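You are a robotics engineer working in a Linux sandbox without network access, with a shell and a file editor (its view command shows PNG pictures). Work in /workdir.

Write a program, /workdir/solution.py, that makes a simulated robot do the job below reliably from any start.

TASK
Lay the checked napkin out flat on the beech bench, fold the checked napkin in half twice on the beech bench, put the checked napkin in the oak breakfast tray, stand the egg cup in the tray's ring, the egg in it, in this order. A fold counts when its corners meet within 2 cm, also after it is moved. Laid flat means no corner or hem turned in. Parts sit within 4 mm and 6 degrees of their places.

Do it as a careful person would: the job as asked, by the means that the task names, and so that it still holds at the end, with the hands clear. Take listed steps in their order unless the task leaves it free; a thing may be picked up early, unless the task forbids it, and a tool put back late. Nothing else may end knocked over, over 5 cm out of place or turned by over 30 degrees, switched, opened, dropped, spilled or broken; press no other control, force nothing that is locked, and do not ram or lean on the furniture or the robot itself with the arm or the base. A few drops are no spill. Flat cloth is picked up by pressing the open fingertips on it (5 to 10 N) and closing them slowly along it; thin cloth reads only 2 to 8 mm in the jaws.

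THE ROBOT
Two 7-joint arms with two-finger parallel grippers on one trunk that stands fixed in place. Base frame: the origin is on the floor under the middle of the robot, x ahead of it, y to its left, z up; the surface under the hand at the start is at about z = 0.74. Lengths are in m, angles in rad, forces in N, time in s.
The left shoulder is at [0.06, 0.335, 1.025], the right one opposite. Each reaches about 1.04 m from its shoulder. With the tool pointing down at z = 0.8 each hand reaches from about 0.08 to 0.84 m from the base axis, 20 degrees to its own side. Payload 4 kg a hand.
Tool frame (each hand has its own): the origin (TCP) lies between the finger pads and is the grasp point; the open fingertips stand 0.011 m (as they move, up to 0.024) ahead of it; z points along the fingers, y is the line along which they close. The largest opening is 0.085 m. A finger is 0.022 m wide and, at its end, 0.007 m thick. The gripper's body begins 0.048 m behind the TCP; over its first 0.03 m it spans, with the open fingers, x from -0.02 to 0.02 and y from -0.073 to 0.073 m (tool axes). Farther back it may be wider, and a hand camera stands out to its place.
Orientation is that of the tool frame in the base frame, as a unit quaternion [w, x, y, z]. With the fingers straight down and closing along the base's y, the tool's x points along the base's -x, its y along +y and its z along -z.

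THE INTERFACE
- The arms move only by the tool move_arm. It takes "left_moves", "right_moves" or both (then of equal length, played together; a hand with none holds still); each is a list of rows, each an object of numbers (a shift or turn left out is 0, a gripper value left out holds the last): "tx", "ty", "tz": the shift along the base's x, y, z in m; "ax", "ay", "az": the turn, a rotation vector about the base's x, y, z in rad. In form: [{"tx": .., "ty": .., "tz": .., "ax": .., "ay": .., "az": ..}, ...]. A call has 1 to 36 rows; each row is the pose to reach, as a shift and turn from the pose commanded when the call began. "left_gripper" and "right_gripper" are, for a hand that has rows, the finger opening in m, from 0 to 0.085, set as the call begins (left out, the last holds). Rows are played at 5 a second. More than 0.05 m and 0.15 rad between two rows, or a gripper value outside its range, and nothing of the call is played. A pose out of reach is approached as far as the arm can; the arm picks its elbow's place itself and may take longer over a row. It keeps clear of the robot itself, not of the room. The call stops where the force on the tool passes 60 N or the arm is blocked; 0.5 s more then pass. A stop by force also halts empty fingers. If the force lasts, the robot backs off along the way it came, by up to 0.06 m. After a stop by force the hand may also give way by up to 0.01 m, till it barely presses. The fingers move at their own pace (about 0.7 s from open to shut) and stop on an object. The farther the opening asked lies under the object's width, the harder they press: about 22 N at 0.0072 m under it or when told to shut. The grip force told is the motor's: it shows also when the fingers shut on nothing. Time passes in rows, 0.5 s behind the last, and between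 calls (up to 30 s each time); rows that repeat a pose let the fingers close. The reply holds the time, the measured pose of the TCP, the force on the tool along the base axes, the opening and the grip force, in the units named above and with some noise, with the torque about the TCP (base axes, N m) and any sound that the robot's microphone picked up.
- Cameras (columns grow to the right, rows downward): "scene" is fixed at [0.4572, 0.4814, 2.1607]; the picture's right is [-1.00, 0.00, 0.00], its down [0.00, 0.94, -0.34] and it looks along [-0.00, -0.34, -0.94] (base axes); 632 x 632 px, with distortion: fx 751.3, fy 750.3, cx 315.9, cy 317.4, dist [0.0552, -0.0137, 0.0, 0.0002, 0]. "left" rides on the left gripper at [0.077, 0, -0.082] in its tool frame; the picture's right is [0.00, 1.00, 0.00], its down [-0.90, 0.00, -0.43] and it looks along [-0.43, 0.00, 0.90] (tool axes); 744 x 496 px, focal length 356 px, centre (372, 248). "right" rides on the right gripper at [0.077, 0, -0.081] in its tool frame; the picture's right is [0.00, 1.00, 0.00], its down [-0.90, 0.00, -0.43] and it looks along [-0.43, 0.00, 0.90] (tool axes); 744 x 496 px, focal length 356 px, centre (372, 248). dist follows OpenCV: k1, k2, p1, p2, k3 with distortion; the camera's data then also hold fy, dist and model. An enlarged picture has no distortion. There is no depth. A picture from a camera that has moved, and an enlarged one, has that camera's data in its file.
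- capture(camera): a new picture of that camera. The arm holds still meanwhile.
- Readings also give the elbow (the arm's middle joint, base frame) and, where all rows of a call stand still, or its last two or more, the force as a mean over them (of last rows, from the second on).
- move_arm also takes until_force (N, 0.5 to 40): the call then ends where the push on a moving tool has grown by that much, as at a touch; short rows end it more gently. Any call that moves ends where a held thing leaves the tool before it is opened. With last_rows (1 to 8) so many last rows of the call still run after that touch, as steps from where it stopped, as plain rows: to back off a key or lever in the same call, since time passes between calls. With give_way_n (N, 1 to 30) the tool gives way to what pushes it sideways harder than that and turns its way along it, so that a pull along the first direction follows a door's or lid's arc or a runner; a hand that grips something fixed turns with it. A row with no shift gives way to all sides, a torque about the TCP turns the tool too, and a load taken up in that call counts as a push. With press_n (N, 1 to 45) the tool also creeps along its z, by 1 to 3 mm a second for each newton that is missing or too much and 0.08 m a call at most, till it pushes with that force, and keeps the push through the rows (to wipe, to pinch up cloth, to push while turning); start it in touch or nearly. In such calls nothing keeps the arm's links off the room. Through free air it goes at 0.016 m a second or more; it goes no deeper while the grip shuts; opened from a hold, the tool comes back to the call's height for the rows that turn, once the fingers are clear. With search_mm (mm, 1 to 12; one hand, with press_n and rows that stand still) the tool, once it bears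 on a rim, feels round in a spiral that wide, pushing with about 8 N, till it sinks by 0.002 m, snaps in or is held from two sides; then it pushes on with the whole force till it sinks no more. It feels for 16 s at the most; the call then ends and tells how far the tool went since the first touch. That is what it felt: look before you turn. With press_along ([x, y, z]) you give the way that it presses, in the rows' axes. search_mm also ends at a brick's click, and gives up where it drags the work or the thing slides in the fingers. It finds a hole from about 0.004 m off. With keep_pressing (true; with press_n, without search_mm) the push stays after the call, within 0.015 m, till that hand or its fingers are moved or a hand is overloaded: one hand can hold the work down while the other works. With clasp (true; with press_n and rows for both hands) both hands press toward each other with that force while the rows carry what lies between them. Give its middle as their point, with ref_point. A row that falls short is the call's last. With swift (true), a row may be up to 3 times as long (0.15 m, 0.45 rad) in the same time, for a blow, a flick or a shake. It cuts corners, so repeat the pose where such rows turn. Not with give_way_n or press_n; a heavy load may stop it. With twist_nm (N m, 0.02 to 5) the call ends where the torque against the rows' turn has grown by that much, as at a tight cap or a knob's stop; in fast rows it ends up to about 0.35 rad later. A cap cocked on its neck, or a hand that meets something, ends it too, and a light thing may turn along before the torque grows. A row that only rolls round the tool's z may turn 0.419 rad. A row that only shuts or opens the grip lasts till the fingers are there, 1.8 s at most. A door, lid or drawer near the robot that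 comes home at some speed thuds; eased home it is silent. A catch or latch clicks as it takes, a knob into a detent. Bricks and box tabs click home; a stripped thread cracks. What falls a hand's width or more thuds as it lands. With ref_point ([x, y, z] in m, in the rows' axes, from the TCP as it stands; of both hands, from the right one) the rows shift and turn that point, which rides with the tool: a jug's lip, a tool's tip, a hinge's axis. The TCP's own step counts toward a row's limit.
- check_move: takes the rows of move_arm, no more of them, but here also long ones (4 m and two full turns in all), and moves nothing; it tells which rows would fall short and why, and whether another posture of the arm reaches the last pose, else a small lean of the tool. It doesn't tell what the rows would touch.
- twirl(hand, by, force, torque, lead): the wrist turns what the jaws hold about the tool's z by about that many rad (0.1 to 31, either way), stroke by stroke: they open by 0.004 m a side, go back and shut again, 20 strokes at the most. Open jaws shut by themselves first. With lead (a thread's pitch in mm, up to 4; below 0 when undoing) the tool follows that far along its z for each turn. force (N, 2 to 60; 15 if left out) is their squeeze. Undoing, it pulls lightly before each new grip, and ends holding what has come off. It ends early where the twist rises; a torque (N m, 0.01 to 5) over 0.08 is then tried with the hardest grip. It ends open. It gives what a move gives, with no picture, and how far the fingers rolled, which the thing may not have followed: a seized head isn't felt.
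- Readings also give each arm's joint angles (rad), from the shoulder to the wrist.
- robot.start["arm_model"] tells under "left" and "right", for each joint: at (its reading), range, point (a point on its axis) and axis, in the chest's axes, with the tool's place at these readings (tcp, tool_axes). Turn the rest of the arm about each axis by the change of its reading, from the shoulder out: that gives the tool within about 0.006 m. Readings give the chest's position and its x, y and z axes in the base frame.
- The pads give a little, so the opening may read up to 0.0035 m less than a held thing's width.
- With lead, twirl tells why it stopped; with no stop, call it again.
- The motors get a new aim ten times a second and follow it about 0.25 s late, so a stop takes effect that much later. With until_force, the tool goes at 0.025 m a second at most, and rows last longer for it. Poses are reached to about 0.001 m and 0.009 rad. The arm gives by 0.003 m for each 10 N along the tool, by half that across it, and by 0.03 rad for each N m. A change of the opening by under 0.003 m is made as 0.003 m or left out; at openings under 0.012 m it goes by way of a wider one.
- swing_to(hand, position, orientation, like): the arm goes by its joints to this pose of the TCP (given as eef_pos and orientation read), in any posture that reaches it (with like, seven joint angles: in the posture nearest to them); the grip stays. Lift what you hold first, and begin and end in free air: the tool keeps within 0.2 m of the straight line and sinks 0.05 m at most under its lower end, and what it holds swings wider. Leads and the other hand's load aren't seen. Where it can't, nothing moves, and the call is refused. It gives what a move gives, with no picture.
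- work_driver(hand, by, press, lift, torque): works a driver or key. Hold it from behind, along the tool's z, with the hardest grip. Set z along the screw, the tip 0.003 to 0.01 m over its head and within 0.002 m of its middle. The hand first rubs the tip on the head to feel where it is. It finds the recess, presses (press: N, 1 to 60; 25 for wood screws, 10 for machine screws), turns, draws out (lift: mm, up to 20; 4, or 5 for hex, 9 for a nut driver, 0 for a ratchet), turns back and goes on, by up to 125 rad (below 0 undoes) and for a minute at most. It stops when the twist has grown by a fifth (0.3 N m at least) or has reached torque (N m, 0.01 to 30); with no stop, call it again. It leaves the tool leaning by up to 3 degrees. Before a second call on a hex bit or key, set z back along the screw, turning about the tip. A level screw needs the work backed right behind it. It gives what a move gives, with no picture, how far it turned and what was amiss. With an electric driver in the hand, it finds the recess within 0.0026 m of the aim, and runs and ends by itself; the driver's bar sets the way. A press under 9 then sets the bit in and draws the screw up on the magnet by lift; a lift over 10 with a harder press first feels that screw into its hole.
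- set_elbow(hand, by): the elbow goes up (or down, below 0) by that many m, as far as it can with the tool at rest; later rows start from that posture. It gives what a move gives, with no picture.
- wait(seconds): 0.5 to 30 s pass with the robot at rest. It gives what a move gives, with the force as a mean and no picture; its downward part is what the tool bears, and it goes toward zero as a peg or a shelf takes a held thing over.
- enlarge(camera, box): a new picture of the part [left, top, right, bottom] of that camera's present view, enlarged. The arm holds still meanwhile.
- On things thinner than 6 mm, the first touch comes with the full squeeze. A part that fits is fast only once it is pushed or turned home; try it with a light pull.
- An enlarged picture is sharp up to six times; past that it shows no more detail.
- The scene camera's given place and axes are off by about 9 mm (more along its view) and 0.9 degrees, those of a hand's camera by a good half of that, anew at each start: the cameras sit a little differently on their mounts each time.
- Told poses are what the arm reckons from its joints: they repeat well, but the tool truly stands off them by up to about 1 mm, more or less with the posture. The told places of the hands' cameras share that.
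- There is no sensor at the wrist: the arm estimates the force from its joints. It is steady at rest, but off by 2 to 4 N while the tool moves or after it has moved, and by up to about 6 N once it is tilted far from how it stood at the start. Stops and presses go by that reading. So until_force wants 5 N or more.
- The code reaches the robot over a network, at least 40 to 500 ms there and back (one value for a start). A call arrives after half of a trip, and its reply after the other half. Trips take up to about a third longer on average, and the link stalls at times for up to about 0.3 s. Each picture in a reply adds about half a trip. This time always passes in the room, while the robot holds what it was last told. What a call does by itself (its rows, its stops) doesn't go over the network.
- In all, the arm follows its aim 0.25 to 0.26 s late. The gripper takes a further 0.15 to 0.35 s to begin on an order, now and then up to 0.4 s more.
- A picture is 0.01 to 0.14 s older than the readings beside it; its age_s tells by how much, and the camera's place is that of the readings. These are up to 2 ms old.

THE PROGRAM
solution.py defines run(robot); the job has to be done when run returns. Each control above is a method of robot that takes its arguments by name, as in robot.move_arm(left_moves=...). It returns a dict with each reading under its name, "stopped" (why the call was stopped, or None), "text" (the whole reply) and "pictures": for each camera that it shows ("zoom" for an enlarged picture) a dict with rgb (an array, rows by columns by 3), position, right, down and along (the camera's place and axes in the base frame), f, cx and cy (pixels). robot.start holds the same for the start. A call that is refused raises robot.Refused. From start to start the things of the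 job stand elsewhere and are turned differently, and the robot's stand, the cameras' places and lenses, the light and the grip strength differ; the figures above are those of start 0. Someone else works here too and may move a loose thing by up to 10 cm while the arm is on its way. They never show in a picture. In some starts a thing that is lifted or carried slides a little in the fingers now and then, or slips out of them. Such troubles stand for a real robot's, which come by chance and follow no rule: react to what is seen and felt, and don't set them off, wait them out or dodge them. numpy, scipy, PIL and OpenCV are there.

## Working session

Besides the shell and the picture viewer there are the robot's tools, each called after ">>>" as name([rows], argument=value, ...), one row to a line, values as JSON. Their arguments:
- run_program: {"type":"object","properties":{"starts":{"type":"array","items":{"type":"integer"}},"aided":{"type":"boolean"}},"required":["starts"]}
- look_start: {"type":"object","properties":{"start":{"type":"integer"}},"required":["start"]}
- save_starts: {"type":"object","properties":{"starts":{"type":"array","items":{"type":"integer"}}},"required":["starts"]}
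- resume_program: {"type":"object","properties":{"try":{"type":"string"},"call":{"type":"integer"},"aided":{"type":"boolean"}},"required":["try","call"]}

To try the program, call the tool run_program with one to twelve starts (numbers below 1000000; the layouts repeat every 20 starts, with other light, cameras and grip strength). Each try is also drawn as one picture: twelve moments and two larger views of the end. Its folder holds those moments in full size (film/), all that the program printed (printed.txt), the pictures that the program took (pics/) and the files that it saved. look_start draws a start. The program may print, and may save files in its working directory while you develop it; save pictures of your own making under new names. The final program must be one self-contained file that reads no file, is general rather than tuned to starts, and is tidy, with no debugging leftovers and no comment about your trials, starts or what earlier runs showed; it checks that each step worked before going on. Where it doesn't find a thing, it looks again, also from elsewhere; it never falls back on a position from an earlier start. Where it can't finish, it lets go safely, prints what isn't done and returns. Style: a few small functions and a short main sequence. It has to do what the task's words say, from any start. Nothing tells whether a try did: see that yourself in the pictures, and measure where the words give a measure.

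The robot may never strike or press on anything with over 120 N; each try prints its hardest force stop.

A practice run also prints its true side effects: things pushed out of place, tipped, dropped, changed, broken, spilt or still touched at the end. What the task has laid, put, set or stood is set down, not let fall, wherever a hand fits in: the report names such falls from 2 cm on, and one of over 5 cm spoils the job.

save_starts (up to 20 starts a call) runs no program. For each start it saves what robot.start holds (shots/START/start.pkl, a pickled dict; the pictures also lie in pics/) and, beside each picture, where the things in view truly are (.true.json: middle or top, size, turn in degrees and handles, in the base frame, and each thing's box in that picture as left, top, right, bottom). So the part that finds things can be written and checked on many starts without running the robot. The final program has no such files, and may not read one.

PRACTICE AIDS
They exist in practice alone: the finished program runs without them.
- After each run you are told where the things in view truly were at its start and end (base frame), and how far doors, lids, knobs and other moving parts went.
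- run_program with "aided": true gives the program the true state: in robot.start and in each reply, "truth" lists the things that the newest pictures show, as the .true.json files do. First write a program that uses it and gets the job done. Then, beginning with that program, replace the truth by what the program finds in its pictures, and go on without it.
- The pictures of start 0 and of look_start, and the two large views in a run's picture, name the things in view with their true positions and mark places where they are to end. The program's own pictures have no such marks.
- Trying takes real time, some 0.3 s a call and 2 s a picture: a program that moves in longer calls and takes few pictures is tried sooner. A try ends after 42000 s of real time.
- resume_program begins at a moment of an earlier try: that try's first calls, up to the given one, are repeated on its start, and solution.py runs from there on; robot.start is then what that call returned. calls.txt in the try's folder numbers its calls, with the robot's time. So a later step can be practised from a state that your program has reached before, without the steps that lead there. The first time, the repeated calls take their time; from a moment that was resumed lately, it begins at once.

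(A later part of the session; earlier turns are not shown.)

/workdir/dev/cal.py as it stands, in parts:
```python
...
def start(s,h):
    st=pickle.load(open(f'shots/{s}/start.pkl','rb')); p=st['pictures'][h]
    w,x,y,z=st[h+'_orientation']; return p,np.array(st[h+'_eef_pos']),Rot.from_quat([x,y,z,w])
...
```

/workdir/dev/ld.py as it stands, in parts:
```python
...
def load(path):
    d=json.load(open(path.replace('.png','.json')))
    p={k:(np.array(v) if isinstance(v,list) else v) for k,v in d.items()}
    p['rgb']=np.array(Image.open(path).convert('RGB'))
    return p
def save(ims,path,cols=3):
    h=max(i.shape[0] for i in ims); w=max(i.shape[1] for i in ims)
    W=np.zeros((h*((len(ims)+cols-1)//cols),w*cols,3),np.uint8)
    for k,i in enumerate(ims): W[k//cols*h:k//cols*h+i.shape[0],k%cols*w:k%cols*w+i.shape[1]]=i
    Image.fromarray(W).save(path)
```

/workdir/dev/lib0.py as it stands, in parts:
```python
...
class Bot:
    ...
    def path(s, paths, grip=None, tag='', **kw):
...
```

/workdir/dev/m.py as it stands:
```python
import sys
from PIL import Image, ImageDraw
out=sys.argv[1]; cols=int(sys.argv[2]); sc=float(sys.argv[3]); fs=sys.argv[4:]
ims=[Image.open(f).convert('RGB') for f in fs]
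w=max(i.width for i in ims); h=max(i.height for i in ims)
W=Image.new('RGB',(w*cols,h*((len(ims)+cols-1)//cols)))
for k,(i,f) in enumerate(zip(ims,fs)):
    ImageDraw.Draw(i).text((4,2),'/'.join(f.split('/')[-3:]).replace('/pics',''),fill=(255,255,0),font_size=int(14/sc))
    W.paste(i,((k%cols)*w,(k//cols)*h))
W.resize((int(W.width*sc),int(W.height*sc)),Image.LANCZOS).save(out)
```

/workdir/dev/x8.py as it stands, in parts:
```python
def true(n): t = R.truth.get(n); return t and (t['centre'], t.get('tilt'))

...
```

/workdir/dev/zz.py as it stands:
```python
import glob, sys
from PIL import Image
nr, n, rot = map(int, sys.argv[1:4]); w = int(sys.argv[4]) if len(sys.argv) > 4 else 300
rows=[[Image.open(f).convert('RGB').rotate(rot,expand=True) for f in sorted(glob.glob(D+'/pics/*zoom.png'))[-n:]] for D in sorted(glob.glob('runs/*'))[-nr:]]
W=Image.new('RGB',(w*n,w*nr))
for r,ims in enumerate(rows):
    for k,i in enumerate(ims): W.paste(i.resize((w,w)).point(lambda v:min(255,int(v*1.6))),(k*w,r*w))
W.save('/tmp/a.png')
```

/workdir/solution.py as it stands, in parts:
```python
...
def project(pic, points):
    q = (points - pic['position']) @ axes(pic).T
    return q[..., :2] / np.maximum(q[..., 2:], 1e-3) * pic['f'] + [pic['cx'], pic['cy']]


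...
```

>>> resume_program(try="119_start100", call=123, aided=true)

```text
start 100: the program ran to its end; ended at 306 s after 31 calls; force stops 0; side effects: napkin is still touched; picture: runs/126_start100/film.png
truly, at the start (base frame, m): checked napkin middle [0.657, -0.38, 0.758], its own corners [[0.707, -0.352, 0.74], [0.75, -0.432, 0.742], [0.629, -0.442, 0.74], [0.566, -0.248, 0.741]], 27% lying open; beech bench top [0.685, 0.14, 0.74], turned -90.0 degrees; oak breakfast tray top [0.543, 0.32, 0.746], turned -90.0 degrees; egg cup middle [0.405, -0.386, 0.771], turned 0.0 degrees; boiled egg middle [0.405, -0.296, 0.777], turned 0.0 degrees; egg board middle [0.405, -0.341, 0.752], turned 0.0 degrees; oak breakfast tray middle [0.505, 0.32, 0.751], turned -90.0 degrees
truly, at the end (base frame, m): checked napkin middle [0.579, -0.029, 0.752], its own corners [[0.639, -0.191, 0.745], [0.407, -0.018, 0.742], [0.405, -0.018, 0.741], [0.641, -0.192, 0.742]], 40% lying open; beech bench top [0.685, 0.14, 0.74], turned -90.0 degrees; oak breakfast tray top [0.543, 0.32, 0.746], turned -90.0 degrees; egg cup middle [0.405, -0.386, 0.771], turned 0.0 degrees; boiled egg middle [0.405, -0.296, 0.777], turned 0.0 degrees; egg board middle [0.405, -0.341, 0.752], turned 0.0 degrees; oak breakfast tray middle [0.505, 0.32, 0.751], turned -90.0 degrees
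[7] t=269 seen 0.50 closed [-29 -16 0|27 -17 0|27 -17 0|-27 -16 0]
[19] released [-28 -15 1|27 -17 0|27 -17 0|-27 -16 0] 0.0852
[27] nipped [-35 -3 0|31 0 0|31 -1 0|-33 -3 0] 0.0019
[29] [30] [-37 -1 0|33 2 0|33 2 0|-37 -2 0] 0.0019
[31] [50] [-47 3 0|39 9 0|39 8 0|-45 2 0] 0.0019
```

```bash
cd /workdir; python3 dev/zz.py 3 4 -90 330
```

```text
(no output)
```

View /tmp/a.png

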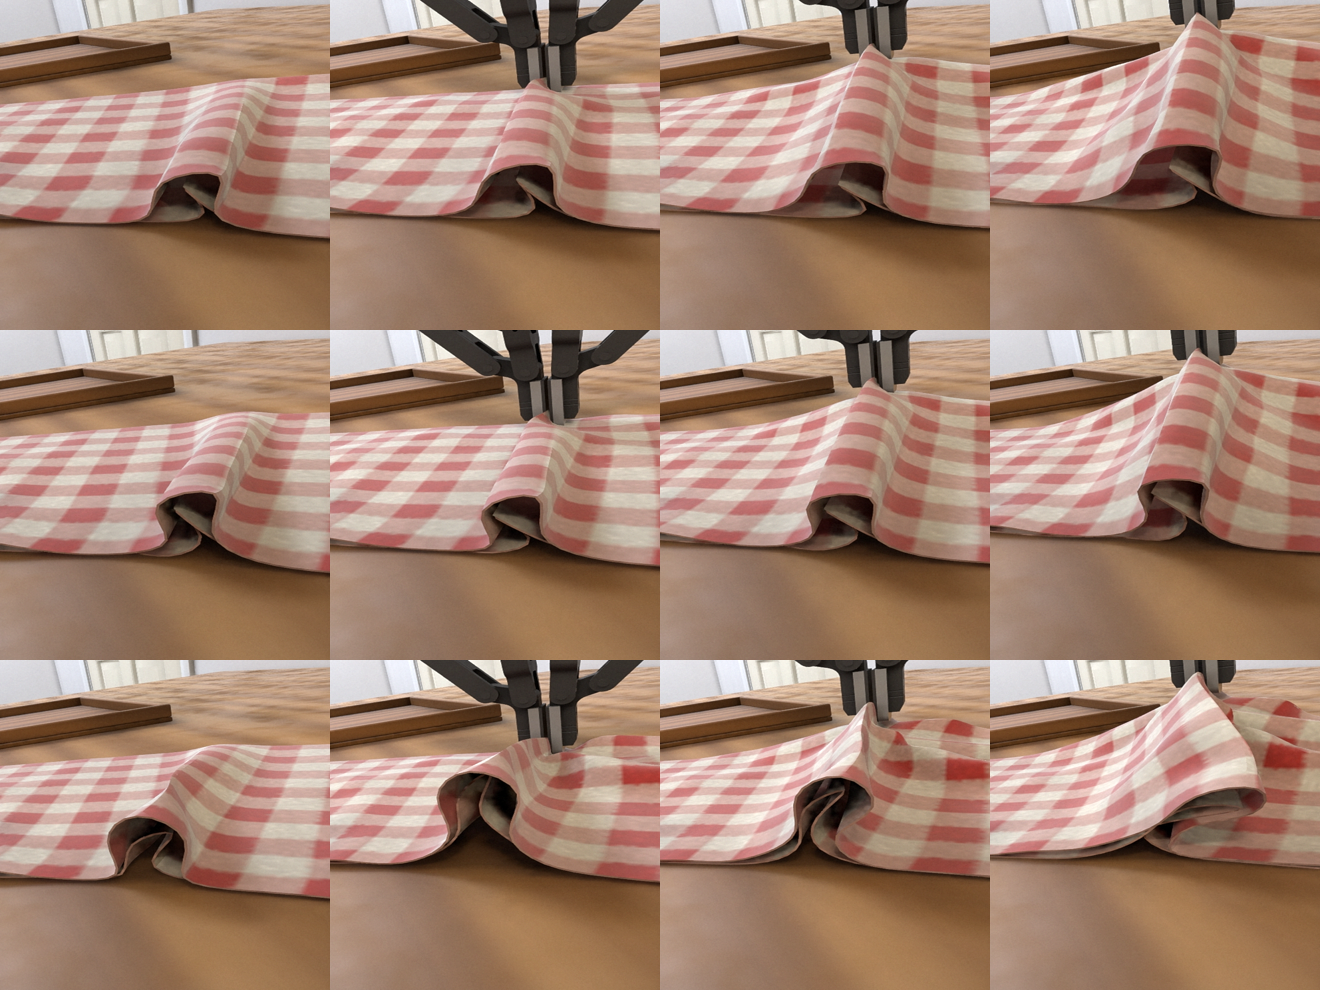

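```bash
cd /workdir; for f in x19 x20 x21; do echo "## $f"; cat dev/$f.py; done; for r in 098 099 100 101 102 103 104 105 106 107; do echo "# $r"; head -c 700 runs/${r}_*/printed.txt | grep -v -e '^  File' -e '^    ' ; done
```

```text
## x19

def run(robot):
    arms, site = resumed(robot)
    cloth = survey(arms, site, site.middle)
    if cloth.area > 0.7 * NAPKIN ** 2:
        fold_once(arms, site, cloth)
        cloth = survey(arms, site, np.array([0.5, site.y]), 0.36)
    rel('fold 1')
    nl, nr, fr, fl = cloth.four_tips()
    b, e = along(nl.xy - nr.xy), along(nr.xy - fr.xy)
    p = spot('left', nr.xy + 0.019 * b - 0.016 * e, bearing(e))
    arms.travel({'left': raised(p, 0.1), 'right': parked('right')})
    pinch(arms, {'left': p}, 0.044); zoom(['left'])
    k = fr.xy
    arms.travel({'right': pose(k + (0, -0.08), 0.14, np.pi / 2, (0, 0.9))})
    print('K', mm(k))
    for s, ahead, h in ((0.15, 0.03, 0.075), (0.09, 0.04, 0.135), (0.0, 0.05, 0.175), (0, 0.055, 0.205), (0, 0.03, 0.22), (0, 0.0, 0.22), (-0.04, 0.0, 0.22)):
        q = pose(k + s * e + ahead * b, h, p[3])
        arms.go({'left': q}, step=0.02, rest=2); arms.look('right')
        print(f'[{R.n}]', mm([s, ahead, h]), mm(K() - np.r_[arms.aim['left'][:2], BENCH]), arms.opening('left'))
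        if h > 0.2: R.enlarge(camera='scene', box=[180, 110, 400, 330])
## x20

def order(cloth):
    return cloth.four_tips()

def idx(xy):
    return np.argsort(norm(K()[:, :2] - xy))[:2]

def run(robot):
    arms, site = resumed(robot)
    cloth = survey(arms, site, np.array([0.5, site.y]), 0.36)
    rel('fold 1')
    nl, nr, fr, fl = cloth.four_tips()
    ik, io = idx(nr.xy), idx(nl.xy)
    b, e = along(fl.xy - fr.xy), along(fr.xy - nr.xy)
    p = spot('left', fr.xy + 0.019 * b - 0.016 * e, bearing(e))
    arms.travel({'left': raised(p, 0.1), 'right': parked('right')})
    pinch(arms, {'left': p}, 0.044)
    k = nr.xy
    arms.go({'left': [pose(k + s * e + a * b, h, p[3]) for s, a, h in ((0.15, 0.03, 0.075), (0.09, 0.04, 0.135), (0, 0.05, 0.175), (0, 0.05, 0.22))]}, step=0.025, rest=2)
    E = arms.aim['left'].copy()
    arms.travel({'right': pose(E[:2] + (0, -0.12), 0.14, np.pi / 2, (0, 1.1))})
    arms.look('left'); arms.look('right')
    print('hang', mm(K()[ik] - E[:3]), mm(E[:3]), arms.opening('left'))
    kk = K()[ik].mean(0)
    lean = 1.2
    z = np.array([0, np.sin(lean), -np.cos(lean)]); x = np.array([0, np.cos(lean), np.sin(lean)])
    g = np.r_[kk + 0.025 * z + 0.01 * x, np.pi / 2, 0, lean]
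    arms.go({'right': g - np.r_[0.05 * z, 0, 0, 0]}, 0.06, rest=2); arms.look('right')
    arms.go({'right': g}, step=0.015, rest=2); arms.look('right')
    arms.still(['right'], 3, 0.0); arms.look('left'); arms.look('right')
    def in_tool(): return mm(arms.attitude('right').inv().apply(K()[ik] - arms.aim['right'][:3]))
    print('grasp', in_tool(), arms.opening('right'))
    y0, xk, span = site.y - 0.06, 0.42, 0.15
    def both(y, h, lr, ll=0, sp=0.3):
        return {'right': pose((xk, y), h, 0, (sp, lr)), 'left': pose((xk + span, y), h, 0, (0, ll))}
    ym = (g[1] + y0) / 2
    mid = {'right': pose((0.41, ym), 0.21, np.pi / 4, (0.15, 0.7)), 'left': pose((0.41 + 0.09, ym + 0.06), 0.28, 0, (0, -0.1))}
    top = both(y0 + 0.05, 0.39, 0.2, -0.2)
    arms.go({h: [mid[h], top[h]] for h in HANDS}, step=0.03, rest=3)
    R.enlarge(camera='scene', box=[180, 110, 460, 390]); arms.look('right')
    print('top', in_tool(), mm(K()[io] - arms.aim['right'][:3]), [arms.opening(h) for h in HANDS])
    path = [both(y0 - 0.0, 0.37, 0.0, -0.3), both(y0 + 0.02, 0.345, -0.1, -0.3), both(y0 + 0.07, 0.31, -0.2, -0.3), both(y0 + 0.23, 0.16, -0.2, -0.2)]
    arms.go({h: [q[h] for q in path] for h in HANDS}, step=0.03, rest=2)
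    arms.look('left'); arms.look('right')
    print('laid', mm(K()[io] - [xk, y0, BENCH]), in_tool())
    path = [both(y0 + 0.18, 0.16, 0.1, 0), both(y0 + 0.1, 0.125, 0.4, 0.1)]
    arms.go({h: [q[h] for q in path] for h in HANDS}, step=0.03, rest=2)
    arms.look('left'); arms.look('right')
    print('arc', mm(K()[io] - [xk, y0, BENCH]), in_tool())
    t = K()[io].mean(0)
    xk, y0 = t[0] + 0.012, t[1] + 0.025
    path = [both(y0 + 0.03, 0.07, 0.6, 0.2), both(y0, 0.014, 0.7, 0.2)]
    arms.go({h: [q[h] for q in path] for h in HANDS}, step=0.02, rest=2)
    arms.look('left'); arms.look('right'); rel('down'); print(in_tool())
    arms.still(HANDS, 2, 0.012)
    arms.go({h: [raised(moved(arms.aim[h], (0, -a)), b) for a, b in ((0.03, 0.008), (0.05, 0.05))] for h in HANDS}, step=0.015)
    survey(arms, site, np.array([xk + 0.08, y0 + 0.07]), 0.26); rel('fold 2')
## x21

def idx(xy):
    return np.argsort(norm(K()[:, :2] - xy))[:2]

def lower_tip(xy, b, lean, opening, heading, h=0.0015):
    """pose such that the lower finger's inner tip edge is at xy and its outer edge h over the bench"""
    z = np.r_[np.sin(lean) * b, -np.cos(lean)]; up = np.r_[np.cos(lean) * b, np.sin(lean)]
    tip = np.r_[xy, BENCH + h + 0.007 * np.sin(lean)]
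    return np.r_[tip + opening / 2 * up + 0.013 * (opening / OPEN) ** 3 * z, heading, lean * b]

def run(robot):
    arms, site = resumed(robot)
    cloth = survey(arms, site, np.array([0.5, site.y]), 0.36)
    rel('fold 1')
    nl, nr, fr, fl = cloth.four_tips()
    ik, io = idx(fr.xy), idx(fl.xy); K0 = K()
    b, e = along(nl.xy - nr.xy), along(nr.xy - fr.xy)
    p = spot('left', nr.xy + 0.019 * b - 0.016 * e, bearing(e))
    k = fr.xy; head = bearing(-e); lean = 0.95; op = 0.05
    arms.travel({'left': raised(p, 0.1), 'right': parked('right')})
    pinch(arms, {'left': p}, 0.044)
    T = lambda s, a, h=0.0015: lower_tip(k + s * e + a * b, b, lean, op, head, h)
    arms.travel({'right': T(0.06, -0.03, 0.02)}, op)
    def show(tag):
        arms.look('right'); print(f'[{R.n}]', tag, mm((K() - K0)[ik]), arms.reply['right_contact_force'])
    show('nip')
    for s, a, h in ((0.16, 0.02, 0.055), (0.15, 0.02, 0.08), (0.135, 0.02, 0.1)):
        arms.go({'left': pose(k + s * e + a * b, h, p[3], (0, -0.2))}, step=0.02, rest=2); show(f'up {h}')
    arms.go({'right': [T(0.06, -0.02), T(0.06, 0.025)]}, step=0.012, rest=2); show('in')
    arms.go({'right': T(0.035, 0.025)}, step=0.008, rest=2); show('slide')
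    arms.go({'right': T(0.016, 0.025)}, step=0.008, rest=2); show('slide')
    arms.still(['right'], 3, 0.0); show('shut')
    def in_tool(): return mm(arms.attitude('right').inv().apply(K()[ik] - arms.aim['right'][:3]))
    print('grasp', in_tool(), arms.opening('right'))
    arms.lift(['right'], 0.05); show('lift')
    print('grasp', in_tool(), arms.opening('right'))
# 098
variant 2
[5] t=314 seen 0.25 [5] fold 2 [0 -2 7|0 7 1|0 1 1|0 -5 4] max 12 top 20 [441 -106]
[14] shut [-3 15 1|1 5 0|2 6 0|2 7 -1] [0.0041, 0.0019]
[16] up [-4 4 7|1 3 1|2 -2 1|2 -6 3] max 13 top 59 
[18] down [-3 5 13|0 2 7|1 0 7|2 -6 9] max 13 top 28 
[22] t=348 seen 0.27 [22] in tray [-7 8 13|2 1 7|3 -2 7|3 -7 8] max 19 top 25 [436 229]
# 099
[5] t=195 seen 0.50 VAR {} spot-true [11 -1]
tip [29 1] up [0 1 1|-7 -20 2] [0.0027, 0.0025] DELTA [14 25] [24] hangs [-3 -22 32|-4 23 34|4 12 14|4 -13 13] max 45 top 217 
# 100
[5] t=195 seen 0.50 VAR {'inset': 0.035} spot-true [12 -1]
tip [38 0] up [-10 10 0|-1 -4 -1] [0.0032, 0.0032] DELTA [17 7] [24] hangs [-15 -12 52|7 16 32|7 5 30|3 -8 30] max 41 top 219 
# 101
[5] t=195 seen 0.50 VAR {'lean': 0.7} spot-true [12 -1]
tip [32 1] up [-6 9 1|-1 -4 -1] [0.0027, 0.0027] DELTA [16 3] [24] hangs [8 -24 37|-9 19 35|-11 12 37|12 -8 16] max 45 top 216 
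# 102
[5] t=195 seen 0.50 VAR {'force': 13} spot-true [11 -1]
tip [31 2] up [0 1 0|0 -4 -1] [0.0027, 0.0045] DELTA [12 7] [24] hangs [-5 -17 30|0 19 32|-1 4 30|6 -6 13] max 36 top 215 
# 103
[5] t=195 seen 0.50 VAR {'lean': 0.9, 'inset': 0.018} spot-true [11 -1]
tip [27 2] up [-3 5 0|0 -4 -1] [0.0027, 0.0027] DELTA [11 20] [24] hangs [-5 -19 29|-4 20 31|5 10 16|3 -10 13] max 39 top 217 
# 104
[5] t=195 seen 0.50 VAR {'lean': 0.3, 'inset': 0.048} spot-true [11 -1]
tip [51 0] up [-1 0 0|-1 -3 -1] [0.004, 0.0027] DELTA [20 6] [24] hangs [2 -24 36|-7 23 35|-5 12 34|12 -10 11] max 48 top 217 
# 105
[5] t=227 seen 0.99 m0.83 [369 378 374 373] h0.79 | 1.0 [377 370 375 374] 0.745 [21] t=261 seen 0.51 [21] fold 1 [1 -187 1|-2 187 1|0 187 2|2 -188 2] max 375 top 7 [583 -25]
K [587 -212]
[33] [150 30 75] [133 -42 1|136 332 1|137 332 2|130 -43 3] 0.0031
[35] [90 40 135] [27 -23 5|60 310 1|62 310 2|36 -26 10] 0.0031
[37] [0 50 175] [14 -41 53|-47 271 1|-45 272 2|25 -42 57] 0.0031
[39] [0 55 205] [5 -47 88|-38 245 1|-37 247 2|17 -51 91] 0.0031
[42] [0 30 220] [-10 -43 106|-13 227 1|-12 228 2|0 -49 109] 0.0031
[45] [0 0 220] [-15 -41 108|0 231 1|2 232 2|-5 -48 110] 0.0031
[48] [-40 0 220] [0 -47 106|-46 225 1|-44 227 2|11 -50 109] 0.0031
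# 106
[5] t=264 seen 0.50 [5] fold 1 [1 -186 6|-1 187 2|-1 188 1|1 -188 2] max 376 top 7 [460 -27]
hang [11 -24 -129|-16 -48 -108] [459 -165 960] 0.0048
grasp [-15 1 -3|2 -6 1] 0.0017
top [-17 -1 -5|51 42 131] [5 -9 -360|126 32 -375] [0.0048, 0.0017]
laid [-4 -30 1|84 52 1] [-17 0 -5|15 -6 108]
arc [-4 -30 1|84 52 1] [-16 -1 -5|23 17 116]
[36] down [32 67 18|35 9 1|-55 -69 1|-12 -7 13] max 162 top 49 [468 -43]
[-16 0 -4|20 -55 51]
[40] t=321 seen 0.28 [40] fold 2 [34 69 19|34 16 1|-60 -61 1|-9 -25 2] max 161 top 48 [469 -49]
# 107
[6] t=267 seen 0.51 [6] fold 1 [1 -187 1|-2 187 1|0 187 2|2 -188 2] max 375 top 7 [583 -25]
[16] nip [-12 -13 0|-8 -12 0] [1.0, -0.3, 3.5]
[18] up 0.055 [-16 -13 0|-10 -13 0] [1.0, -0.3, 3.4]
[20] up 0.08 [-27 -17 1|-20 -18 0] [1.0, -0.4, 3.4]
[22] up 0.1 [-34 -19 1|-27 -20 0] [1.0, -0.3, 3.5]
[24] in [-57 26 0|-57 23 0] [1.7, -1.3, 3.2]
[26] slide [-36 36 0|-44 22 0] [0.1, -1.7, 1.7]
[28] slide [-23 30 -1|-36 16 0] [-0.5, -0.1, 2.6]
[30] shut [-39 2 -1|-28 15 0] [-0.5, -0.2, 2.6]
grasp [-24 44 -18|-14 36 -7] 0.0
[32] lift [-40 -10 -1|-24 15 0] [1.2, 0.8, 2.3]
grasp [-25 92 1|-10 77 22] 0.0
```

```bash
cd /workdir; for f in x11 x12 x13 x14 x18; do echo "## $f"; head -c 2300 dev/$f.py; done
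```

```text
## x11

def run(robot):
    arms, site = resumed(robot)
    cloth = survey(arms, site, site.middle + (0, 0.03), 0.36); rel('fold 1')
    fold_again(arms, site, cloth)
    cloth = survey(arms, site, np.array([site.napkin_place()[0], site.y + 0.03]), 0.24); rel('fold 2')
    carry(arms, site, cloth)
    arms.look_at(site.napkin_place(), 0.2); rel('in tray')
## x12

def run(robot):
    arms, site = resumed(robot, (0.5, 0.323, 0.007), (0.404, -0.342, 0.0))
    arms.travel({'left': parked('left')}); h = 'right'
    trials = [(0.010, 0.02, 12, 0.04), (0.010, 0.02, 12, 0.04), (0.024, 0.02, 12, 0.04), (0.024, 0.02, 12, 0.04), (0.010, 0.035, 20, 0.044), (0.010, 0.035, 20, 0.044), (0.024, 0.035, 20, 0.044), (0.024, 0.035, 20, 0.044)]
    for n, (side, tilt, force, pin) in enumerate(trials):
        K0 = K(); pair = [0, 1] if n % 2 == 0 else [3, 2]; inward = unit(np.pi * (n % 2)); o = pin + 0.007
        c = np.array([(K0[pair, 0] * inward[0]).min() * inward[0], K0[pair, 1].min()])
        print('trial', n, side, tilt, force, pin, 'top, low', ((K0[pair] - lifted(c, BENCH)) * 1000).round().astype(int).tolist())
        p = pose(c + (0, side) + (pin - o / 2) * inward, 0.004, -np.pi / 2, tilt * inward)
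        arms.travel({h: raised(p, 0.03)}, o); arms.go({h: p}); arms.still([h], 4, press_n=force)
        lean = arms.pose(h)[4:].round(3); log = []
        for share, shift in ((1, 0.05), (0.8, 0.1), (0.6, 0.1), (0.4, 0.1), (0.2, 0.1), (0, 0.05)):
            arms.play({h: [moved(arms.aim[h], shift * o * inward)]}, share * o, press_n=force)
            log.append((arms.reply[h + '_moment'][1], round((arms.pose(h)[2] - BENCH) * 1000, 1), round(arms.pose(h)[4], 3)))
            if share in (0.6, 0.2): zoom([h])
        show = lambda tag: print('  ', tag, ((K() - K0)[pair] * 1000).round().astype(int).tolist(), arms.opening(h), end='')
        print('  ', lean, str(np.array(log).tolist()).replace(', ', ' ')); show('shut'); a = pose(c + (0, side) + pin * inward, 0, p[3])
        arms.go({h: raised(moved(a, 0.02 * inward), 0.06)}, 0.0, step=0.015); zoom([h]); show('up')
        arms.go({h: raised(moved(a, -0.002 * inward), 0.006)}, step=0.015)
        arms.go({h: raised(moved(a, -0.03 * inward), 0.006)}, 0.06, step=0.015); arms.lift([h], 0.04); show('back')
        q = pose(c + (0, 0.012) + 0.058 * inward, 0.005, p[3])
        arms.go({h: [raised(q, 0.04), raised(q, 0.03)]}, 0.0, rest=1); arms.go({h: q}); arms.still([h], 3, press_n=6)
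        for opening in np.linspace(0.02, 0.06, 3): arms.play({h: [moved(arms.aim[h], -0.01 * inward)]}, opening, press_n=6)
        arms.lift([h], 0.04, 0.064); show('ironed'); print()
## x13

SITES = {100: ((0.5, 0.323, 0.007), (0.404, -0.342, 0)), 89: ((0.455, 0.277, 0.007), (0.342, -0.404, -0.04)), 114: ((0.398, 0.372, 0), (0.302, -0.287, -0.14))}
def run(robot):
    import os
    arms, site = resumed(robot, *SITES.get(int(os.getcwd().split('start')[-1]), ()))
    V.update(tilt=0.03, force=14)
    cloth = survey(arms, site, site.middle, 0.46)
    if cloth.area > 0.8 * NAPKIN ** 2:
        fold_once(arms, site, cloth)
        cloth = survey(arms, site, np.array([site.napkin_place()[0], site.y]), 0.36)
    rel('fold 1'); V['hang'] = 1
    fold_again(arms, site, cloth)
    cloth = survey(arms, site, np.array([site.napkin_place()[0], site.y + 0.03]), 0.24); rel('fold 2')
## x14

SITES = {100: ((0.5, 0.323, 0.007), (0.404, -0.342, 0)), 89: ((0.455, 0.277, 0.007), (0.342, -0.404, -0.04)), 114: ((0.398, 0.372, 0), (0.302, -0.287, -0.14))}
DEEP = np.array([(0.21, 0.18, 0), (0.21, 0.14, 0), (0.14, 0.112, -0.1), (0.065, 0.068, -0.3), (0.005, 0.018, -0.6), (0, 0.01, -0.6)])
def run(robot):
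    import os
    arms, site = resumed(robot, *SITES.get(int(os.getcwd().split('start')[-1]), ()))
    cloth = survey(arms, site, np.array([site.napkin_place()[0], site.y]), 0.36); rel('fold 1')
    nl, nr, fr, fl = cloth.four_tips(); K0 = K()
    spots = middle_spots(arms, site, cloth, {'left': (fr, fl), 'right': (nl, nr)})
    for openings in ((0.06, 0.042, 0.024), (0.08, 0.06, 0.04, 0.02, 0)):
        arms.go({h: raised(p, 0.012) for h, p in spots.items()}, openings[0], rest=2)
        zoom(['right']); tell('open', arms, K0)
        arms.go({h: raised(p, -0.013 * (openings[0] / OPEN) ** 3) for h, p in spots.items()})
        arms.still(HANDS, 4, press_n=9)
        for o in openings[1:]:
            arms.still(HANDS, 1, o, press_n=9)
            if o in (0.024, 0.04, 0): zoom(['right']); tell(f'to {o}', arms, K0)
    arms.lift(HANDS, 0.03, 0.0, step=0.015); zoom(); tell('up', arms, K0)
    V['hang'] = 1
    drape(arms, np.array([site.napkin_place()[0], min(site.y + 0.08, 0.13)]), unit(np.pi / 2), DEEP)
    zoom(['right']); rel('down', arms)
    arms.still(HANDS, 1, 0.03)
    arms.go({h: [raised(moved(arms.aim[h], (0, a)), b) for a, b in ((0.03, 0.006), (0.06, 0.03), (0.07, 0.08))] for h in HANDS}, step=0.02)
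    survey(arms, site, np.array([site.napkin_place()[0], site.y + 0.03]), 0.24); rel('fold 2')
## x18

SITES = {100: ((0.5, 0.323, 0.007), (0.404, -0.342, 0)), 89: ((0.455, 0.277, 0.007), (0.342, -0.404, -0.04)), 114: ((0.398, 0.372, 0), (0.302, -0.287, -0.14))}
VAR = [dict(), dict(inset=0.035), dict(lean=0.7), dict(force=13), dict(lean=0.9, inset=0.018), dict(lean=0.3, inset=0.048)]
def run(robot):
    import os
    n = slot(); v = dict(dict(lean=0.45, inset=0.026, force=9, strokes=((0.04, 0.03, 0.02), (0.058, 0.042, 0.028, 0.016, 0))), **VAR[n % len(VAR)])
    arms, site = resumed(robot, *SITES.get(int(os.getcwd().split('start')[-1]), ()))
    cloth = survey(arms, site, np.array([site.napkin_place()[0], site.y]), 0.36); K0 = K()
    nl, nr, fr, fl = cloth.four_tips()
    spots = middle_spots(arms, site, cloth, {'left': (fr, fl), 'right': (nl, nr)})
    print('VAR', VAR[n % len(VAR)], 'spot-true', mm(spots['right'][:2] - K0.mean(0)[:2]))
    spots['right'][0] = K0[:, 0].mean() + v['inset'] - 0.004 * v['lean']
    spots['right'] += [0, 0, 0.011 * np.sin(v['lean']), 0, v['lean'], 0]
    for openings in v['strokes']:
        arms.go({h: raised(p, 0.012) for h, p in spots.items()}, openings[0], rest=2)
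        arms.go(spots)
        arms.still(spots, 5, press_n=v['force'])
        for opening in openings[1:]:
            arms.still(spots, 1, opening, press_n=v['force'])
    print('tip', mm(arms.pose('right')[:2] - K0.mean(0)[:2]), end=' ')
    arms.lift(HANDS, 0.03, step=0.015); zoom(['right']); k = K() - K0
    print('up', mm([k[0] - k[3], k[1] - k[2]]), [arms.opening(h) for h in HANDS], end=' ')
    arms.lift(HANDS, 0.16); zoom(['right']); k = K()
    print('DELTA', mm([k[u, 2] - k[l, 2] - abs(K0[l, 1] - K0[:, 1].mean()) + abs(K0[u, 1] - K0[:, 1].mean()) for u, l in ((0, 3), (1, 2))]), end=' '); rel('hangs', arms)
```

```bash
cd /workdir; for r in $(seq 66 94); do d=$(ls -d runs/0${r}_* | head -1); echo "# $d $(grep -v -e '^  File' -e '^    ' $d/printed.txt | tr '\n' ' ' | sed 's/seen [0-9.]* m[^|]*|[^]]*]//' | tail -c 260)"; done
```

```text
# runs/066_start114 .1 edge 20.6 [61] by 0.008 [[11 3] [12 -7] [11 -5] [10 3]] [0.0473, 0.0853] 0.753    bare 1.5 edge 29.1 [63] by 0.016 [[11 7] [13 -11] [13 -8] [10 7]] [0.038, 0.0853] 0.757    bare 0.7 edge 17.0 [69] back [[12 1] [15 -4] [13 -2] [11 1]] [0.0553, 0.0853] 0.747 
# runs/067_start114 .757   [14] ['lift', 'go'] stopped in row 1 (right hand): the held thing left the tool; the comma [] Traceback (most recent call last): <run_path>.Trouble: stopped in row 1 (right hand): the held thing left the tool; the commanded pose is now the measured one 
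# runs/068_start114 30] [-7 7]] [0.0435, 0.0432] 0.764 [73] t=329 seen 0.45 [73] start [343, 21, 743] [[9 -144 3] [-14 153 0] [-14 153 -1] [20 -161 -2]] max 316 0.46 0.764  trial 0.068 0.016 0.026 Traceback (most recent call last): <run_path>.Trouble: an edge is not where it was 
# runs/069_start114 3, [0.16, -0.02, 0.02], [-0.4, -0.2, 9.3])] [62] shut [[-2 44 -9] [0 1 1] [0 1 0] [3 32 0]] [0.0848, 0.0067] 0.776 [64] up [[-2 68 26] [0 0 2] [0 1 0] [14 48 11]] [0.0848, 0.0027] 0.795 [68] back [[-6 25 -8] [0 -1 2] [-1 4 -1] [5 16 0]] [0.0848, 0.0707] 0.771 
# runs/070_start114 -3 -26 9] [-2 26 -2] [5 18 0] [0 -17 -8]] max 53 0.09 0.981 [0.004, 0.0025] [46] down [330, 29, 742] [[10 -23 0] [-13 25 -1] [-7 26 0] [10 -28 -1]] max 58 0.27 0.771  [50] fold 2 [329, 29, 742] [[11 -21 0] [-14 24 -1] [-7 24 0] [11 -27 -1]] max 57 0.27 0.773  
# runs/071_start89 [[103 0 90] [107 1 88] [-1 1 0] [-8 -2 2]] [0.0029, 0.0029] 0.851 [29] down [668, -135, 745] [[-17 0 6] [-16 5 1] [18 0 -4] [16 -5 -4]] max 36 0.24 0.771 [0.0029, 0.0029] [36] fold 2 [678, -134, 748] [[14 3 6] [-29 5 9] [9 -2 -7] [7 -6 -7]] max 43 0.24 0.772  
# runs/072_start89 5] [-15 5 0] [13 -3 -6] [17 -4 0]] max 33 0.25 0.772 [0.0072, 0.0029] [32] open [674, -134, 756] [[-2 3 16] [-18 7 8] [9 -5 -13] [13 -6 -9]] max 38 0.25 0.771 [0.04, 0.04] [39] fold 2 [682, -137, 749] [[5 0 3] [-7 5 10] [0 -2 -8] [4 -3 -6]] max 21 0.26 0.759  
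# runs/073_start100 [9 0 3] [-14 9 4] [4 0 -4] [0 -8 -2]] max 25 0.26 0.76 [0.0403, 0.0403] [35] patted [552, -81, 743] [[10 0 1] [-15 9 3] [4 0 -2] [0 -8 -1]] max 27 0.26 0.76 [0.0403, 0.0403] [40] fold 2 [552, -81, 744] [[10 0 2] [-15 9 4] [4 0 -3] [0 -8 -1]] max 27 0.26 0.76  
# runs/074_start100 43 -38 1]] max 226 0.23 0.809 [0.0024, 0.0019] [81] carry [584, 257, 750] [[45 -29 -2] [-128 115 8] [40 -44 -3] [43 -42 -2]] max 232 0.24 0.797 [0.0024, 0.0019] [87] in tray [584, 258, 750] [[45 -30 -1] [-128 118 5] [40 -45 -3] [43 -43 -2]] max 235 0.26 0.77  
# runs/075_start100 t  ['stops so far: 1, the hardest at 77 N'] Traceback (most recent call last): <run_path>.Trouble: stopped in row 3 (right hand): the force on the tool passed its limit at 77 N (the readings are from after the stop); the commanded pose is now the measured one 
# runs/076_start100 d [-8 -5 1|-36 1 4|24 5 1|19 -2 1] max 60 top 23  [43] ironed [-8 -5 2|-39 1 5|26 6 1|22 -2 1] max 65 top 26  [53] ironed [-8 -6 1|-39 2 3|27 6 1|22 -2 1] max 66 top 20  [56] t=323 seen 0.26 [56] fold 2 [-7 -5 2|-37 1 3|25 6 1|20 -2 1] max 62 top 21 [631 -78] 
# runs/077_start114 ] flipped [5 0 13|-29 -4 25|11 4 1|14 1 3] max 49 top 25  [43] ironed [7 0 2|-21 -7 16|6 5 1|9 1 2] max 34 top 21  [53] ironed [6 -1 2|-20 -5 14|5 4 1|8 0 2] max 31 top 20  [56] t=256 seen 0.26 [56] fold 2 [5 0 3|-19 -6 13|5 5 1|8 1 3] max 30 top 20 [551 -28] 
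# runs/078_start114 0|14 -10 1|17 12 0] [0.0035, 0.004] [48] hangs [-14 -30 125|13 28 64|15 22 65|-14 -21 109] max 88 top 240  [50] down [-8 13 2|7 -11 1|10 -13 1|-10 13 1] max 33 top 35  [54] t=247 seen 0.25 [54] fold 2 [-8 13 2|8 -10 1|11 -13 1|-10 12 1] max 33 top 41 [317 44] 
# runs/079_start100  0|12 22 -1] [0.0024, 0.0029] [48] hangs [-20 -33 124|18 31 61|17 29 54|-16 -28 119] max 101 top 243  [50] down [-14 19 4|13 -17 1|13 -30 1|-13 28 1] max 64 top 37  [54] t=314 seen 0.27 [54] fold 2 [-15 18 4|14 -16 1|15 -28 1|-14 27 2] max 62 top 45 [416 -19] 
# runs/080_start114 -4 -50 0|1 -41 1|0 47 0] [0.004, 0.0027] [21] hangs [-45 -17 42|-44 -5 40|32 23 1|58 -2 1] max 112 top 229  [23] down [-47 4 2|-46 2 1|35 9 1|57 -14 7] max 106 top 42  [29] t=240 seen 0.28 [29] fold 2 [-47 4 3|-46 2 1|35 9 1|58 -15 6] max 107 top 40 [398 -24] 
# runs/081_start100 3 55 1|-4 -49 1|-5 -49 0|-3 55 1] [0.0024, 0.0031] [21] hangs [-3 -10 46|-4 10 48|4 4 35|3 -5 39] max 20 top 230  [23] down [-2 -1 6|-3 10 1|5 -5 1|0 -4 3] max 17 top 20  [27] t=299 seen 0.26 [27] fold 2 [-2 -1 6|-3 10 1|5 -5 1|0 -4 3] max 17 top 19 [444 -76] 
# runs/082_start114 p [-11 68 1|-3 -55 0|-3 -51 1|-3 55 0] [0.0035, 0.0032] [30] hangs [-8 -22 55|4 19 40|4 8 37|1 -7 36] max 45 top 225  [32] down [-5 11 3|1 0 1|2 -4 1|3 -8 1] max 21 top 46  [36] t=245 seen 0.26 [36] fold 2 [-6 11 5|1 1 1|2 -3 1|4 -8 1] max 21 top 20 [338 -24] 
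# runs/083_start100 [-12 75 1|-5 -70 0|-3 -62 0|-1 57 -1] [0.0036, 0.0036] [30] hangs [-9 -11 56|-1 11 54|6 10 39|4 -11 38] max 30 top 224  [32] down [-8 8 5|1 7 1|5 -4 1|3 -9 2] max 20 top 51  [36] t=310 seen 0.26 [36] fold 2 [-8 7 6|1 7 1|5 -4 1|3 -9 2] max 20 top 19 [437 -74] 
# runs/084_start100 3 4 -1|-1 -7 0] L [64 -59] top 36 [0.0067, 0.0156] [33] shut right U-L [-2 4 0|-4 -12 0] L [56 -61] top 40 [0.0067, 0.0048] [35] up U-L [-2 4 1|-3 -12 0] L [63 -72] top 65 [0.0067, 0.0043] [37] hangs U-L [1 -5 -5|-5 6 17] L [197 -164] top 186 [0.0067, 0.0043] 
# runs/085_start100 593]   [30] ['lift', 'go'] stopped in row 4 (right hand): the held thing left the tool; the comma [] Traceback (most recent call last): <run_path>.Trouble: stopped in row 4 (right hand): the held thing left the tool; the commanded pose is now the measured one 
# runs/086_start100 L [-1 0 -1|1 0 0] L [69 -71] top 47 [0.0065, 0.0151] [33] shut right U-L [-3 3 -1|1 0 0] L [71 -73] top 47 [0.0065, 0.0089] [35] up U-L [-2 2 -1|-2 -3 1] L [85 -79] top 74 [0.0055, 0.0036] [37] hangs U-L [-3 -5 3|-8 0 13] L [193 -170] top 195 [0.0055, 0.0036] 
# runs/087_start100 L [-6 10 0|2 -1 0] L [38 -54] top 41 [0.0149, 0.0055] [27] shut left U-L [-6 9 0|2 -1 0] L [37 -55] top 42 [0.0029, 0.0055] [29] up U-L [-7 10 0|1 -1 1] L [27 -65] top 67 [0.0029, 0.0029] [31] hangs U-L [-6 10 -4|-4 6 10] L [148 -193] top 187 [0.0029, 0.0029] 
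# runs/088_start100 [25 -25] top 32 [0.0151, 0.0144] [22] shut U-L [-11 15 1|-1 -4 1] L [26 -25] top 34 [0.0043, 0.0031] [24] up U-L [-11 15 0|-3 -7 0] L [25 -26] top 58 [0.0041, 0.0031] [26] hangs [-8 -9 36|-2 8 32|4 7 15|6 -5 14] max 29 top 217  [(0.0041, 4.1), (0.0031, 12.7)] 
# runs/089_start100 32 -29] top 34 [0.0149, 0.0139] [23] shut U-L [-13 22 1|2 0 1] L [32 -31] top 32 [0.0024, 0.0072] [25] up U-L [-12 21 2|1 0 1] L [31 -35] top 55 [0.0024, 0.0029] [27] hangs [-5 -11 35|-2 12 32|-3 9 29|9 -11 21] max 27 top 214  [(0.0024, 32.1), (0.0029, 32.3)] 
# runs/090_start100 048]   [25] ['lift', 'go'] stopped in row 7 (right hand): the held thing left the tool; the comma [] Traceback (most recent call last): <run_path>.Trouble: stopped in row 7 (right hand): the held thing left the tool; the commanded pose is now the measured one 
# runs/091_start100 [67 -64] top 78 [0.0043, 0.0144] [51] shut U-L [-5 14 1|-2 -12 0] L [71 -69] top 78 [0.0043, 0.0053] [53] up U-L [-6 13 1|-2 -11 0] L [78 -79] top 108 [0.0043, 0.0048] [55] hangs [-7 -8 78|-4 8 76|4 6 62|7 -5 61] max 24 top 267  [(0.0043, 5.1), (0.0048, 4.2)] 
# runs/092_start100 0 0] L [33 -27] top 34 [0.0149, 0.0151] [22] shut U-L [0 0 1|1 0 1] L [36 -31] top 34 [0.0029, 0.006] [24] up U-L [0 0 0|1 0 0] L [39 -40] top 60 [0.0029, 0.0031] [26] hangs [-3 -15 38|1 12 41|-1 11 40|2 -9 33] max 27 top 221  [(0.0029, 31.6), (0.0031, 31.5)] 
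# runs/093_start100  6|-1 187 2|-1 188 1|1 -188 2] max 376 top 7 [460 -27] [22] up [5 40 0|5 -37 1|4 -37 0|5 38 0] [0.0024, 0.0031] [24] hangs [1 -11 45|-2 9 44|-3 8 43|5 -4 43] max 20 top 229  [29] t=311 seen 0.25 [29] fold 2 [0 -2 7|0 7 1|0 1 1|0 -5 4] max 12 top 20 [441 -106] 
# runs/094_start114 91 3|0 186 1|2 -191 1] max 382 top 6 [358 29] [22] up [-15 50 1|-1 -38 0|-1 -36 1|-3 37 0] [0.004, 0.0027] [24] hangs [-8 -14 46|-1 18 39|2 9 37|8 -14 30] max 34 top 230  [29] t=242 seen 0.27 [29] fold 2 [-10 9 2|-3 4 1|2 0 1|10 -13 1] max 30 top 18 [342 -55] 
```

```bash
cd /workdir; python3 - <<'E'
import json,glob
for s in range(20):
    T={}
    for f in glob.glob(f'shots/{s}/pics/*.true.json'):
        d=json.load(open(f)); d=d if isinstance(d,list) else d.get('things',d)
        for t in d: T[t['name']+('' if 'centre' in t else ' top')]=t
    b=T['beech bench top']; e=T['egg board']; tr=T['oak breakfast tray']
    if s==0: print(b, list(T))
    print(s,b.get('top') ,b.get('size'),b.get('turn'),'| board',e['centre'][:2],e.get('turn'),'| tray',tr['centre'][:2],tr.get('turn'))
E
python3 dev/m.py /tmp/a.png 4 0.6 shots/{1,4,6,9}/pics/000_scene.png
```

```text
{'name': 'beech bench', 'top': [0.685, 0.14, 0.74], 'size': [1.33, 0.79], 'yaw': -90.0} ['checked napkin', 'beech bench top', 'oak breakfast tray top', 'egg cup', 'boiled egg', 'egg board', 'oak breakfast tray']
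0 [0.685, 0.14, 0.74] [1.33, 0.79] None | board [0.405, -0.34] None | tray [0.505, 0.32] None
1 [0.685, 0.24, 0.74] [1.33, 0.79] None | board [0.415, -0.24] None | tray [0.505, 0.42] None
2 [0.585, 0.19, 0.74] [1.33, 0.79] None | board [0.315, -0.308] None | tray [0.405, 0.37] None
3 [0.685, 0.19, 0.74] [1.33, 0.79] None | board [0.405, -0.288] None | tray [0.505, 0.37] None
4 [0.685, 0.29, 0.74] [1.33, 0.79] None | board [0.411, -0.189] None | tray [0.505, 0.47] None
5 [0.685, 0.19, 0.74] [1.33, 0.79] None | board [0.404, -0.305] None | tray [0.505, 0.37] None
6 [0.585, 0.24, 0.74] [1.33, 0.79] None | board [0.315, -0.24] None | tray [0.405, 0.42] None
7 [0.585, 0.24, 0.74] [1.33, 0.79] None | board [0.282, -0.232] None | tray [0.405, 0.42] None
8 [0.585, 0.19, 0.74] [1.33, 0.79] None | board [0.283, -0.292] None | tray [0.405, 0.37] None
9 [0.635, 0.09, 0.74] [1.33, 0.79] None | board [0.343, -0.406] None | tray [0.455, 0.27] None
10 [0.685, 0.19, 0.74] [1.33, 0.79] None | board [0.401, -0.275] None | tray [0.505, 0.37] None
11 [0.635, 0.09, 0.74] [1.33, 0.79] None | board [0.361, -0.385] None | tray [0.455, 0.27] None
12 [0.635, 0.14, 0.74] [1.33, 0.79] None | board [0.357, -0.338] None | tray [0.455, 0.32] None
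13 [0.685, 0.14, 0.74] [1.33, 0.79] None | board [0.399, -0.364] None | tray [0.505, 0.32] None
14 [0.585, 0.19, 0.74] [1.33, 0.79] None | board [0.305, -0.288] None | tray [0.405, 0.37] None
15 [0.585, 0.24, 0.74] [1.33, 0.79] None | board [0.303, -0.239] None | tray [0.405, 0.42] None
16 [0.685, 0.19, 0.74] [1.33, 0.79] None | board [0.39, -0.31] None | tray [0.505, 0.37] None
17 [0.685, 0.19, 0.74] [1.33, 0.79] None | board [0.389, -0.305] None | tray [0.505, 0.37] None
18 [0.635, 0.09, 0.74] [1.33, 0.79] None | board [0.347, -0.387] None | tray [0.455, 0.27] None
19 [0.685, 0.29, 0.74] [1.33, 0.79] None | board [0.415, -0.189] None | tray [0.505, 0.47] None
```

View /tmp/a.png

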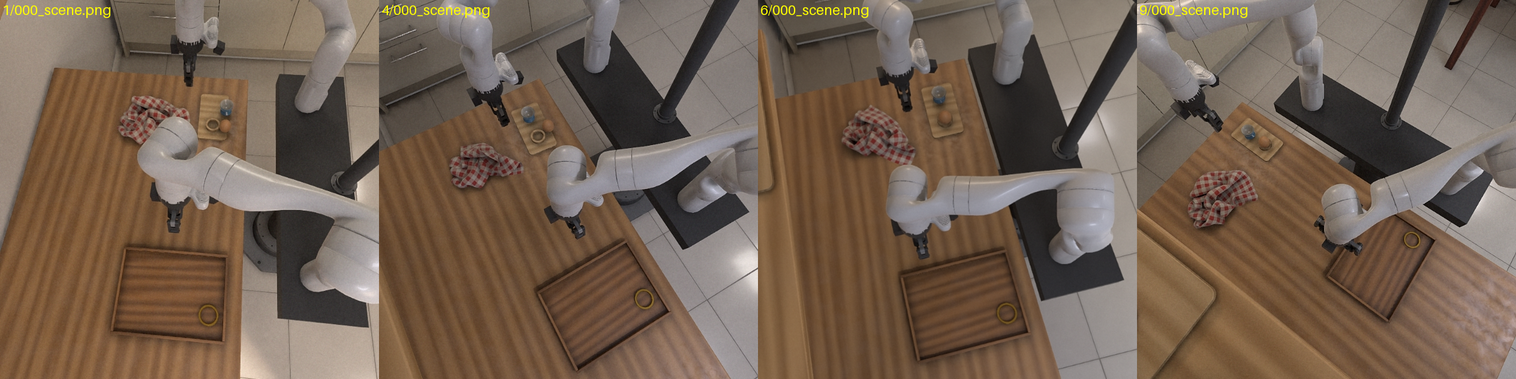

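```bash
cd /workdir; python3 - <<'E'
import pickle, numpy as np, cv2, sys
sys.path.insert(0,'.')
import solution as S
from PIL import Image
BY=[.14,.24,.19,.19,.29,.19,.24,.24,.19,.09,.19,.09,.14,.14,.19,.24,.19,.19,.09,.29]
ims=[]
for s in range(20):
    st=pickle.load(open(f'shots/{s}/start.pkl','rb')); pic=st['pictures']['scene']
    xs,ys=np.mgrid[1.2:-0.3:-0.006, BY[s]-0.3:BY[s]-2.1:-0.006]
    px=S.project(pic,np.stack([xs,ys,0*xs],-1)).astype(np.float32)
    im=cv2.remap(np.ascontiguousarray(pic['rgb']),px,None,cv2.INTER_LINEAR)
    for d in (0,0.5,1.0): im[:, int((0.365+d)/0.006)]=(255,0,0) if d==0 else (0,0,255)
    ims.append(im)
Image.fromarray(np.vstack([np.hstack(ims[i:i+5]) for i in range(0,20,5)])).save('/tmp/a.png')
E
```

```text
Traceback (most recent call last):
  File "<stdin>", line 14, in <module>
    return _nx.concatenate(arrs, 0, dtype=dtype, casting=casting)
           ~~~~~~~~~~~~~~~^^^^^^^^^^^^^^^^^^^^^^^^^^^^^^^^^^^^^^^
ValueError: all the input array dimensions except for the concatenation axis must match exactly, but along dimension 1, the array at index 0 has size 1502 and the array at index 1 has size 1503
```

View /tmp/a.png

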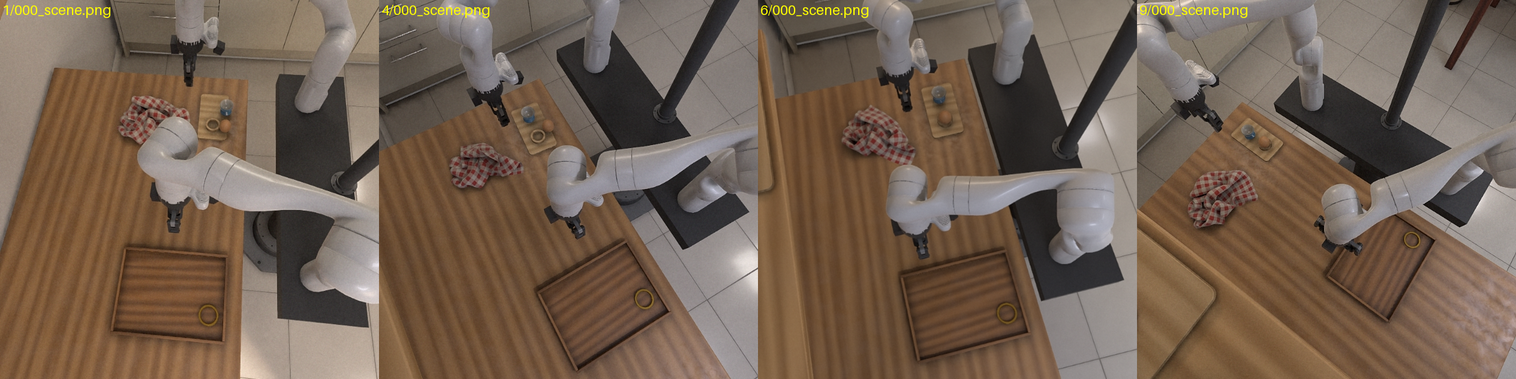

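```bash
cd /workdir; python3 - <<'E'
import pickle, numpy as np, cv2, sys
sys.path.insert(0,'.')
import solution as S
from PIL import Image
BY=[.14,.24,.19,.19,.29,.19,.24,.24,.19,.09,.19,.09,.14,.14,.19,.24,.19,.19,.09,.29]
ims=[]
for s in range(20):
    st=pickle.load(open(f'shots/{s}/start.pkl','rb')); pic=st['pictures']['scene']
    i,j=np.mgrid[:200,:280]; xs=1.2-0.007*i; ys=BY[s]-0.3-0.007*j
    px=S.project(pic,np.stack([xs,ys,0*xs],-1)).astype(np.float32)
    im=cv2.remap(np.ascontiguousarray(pic['rgb']),px,None,cv2.INTER_LINEAR)
    for d in (0,0.5,1.0): im[:, int((0.365+d)/0.007)]=(255,0,0) if d==0 else (0,0,255)
    ims.append(im)
Image.fromarray(np.vstack([np.hstack(ims[i:i+5]) for i in range(0,20,5)])).save('/tmp/a.png')
E
```

```text
(no output)
```

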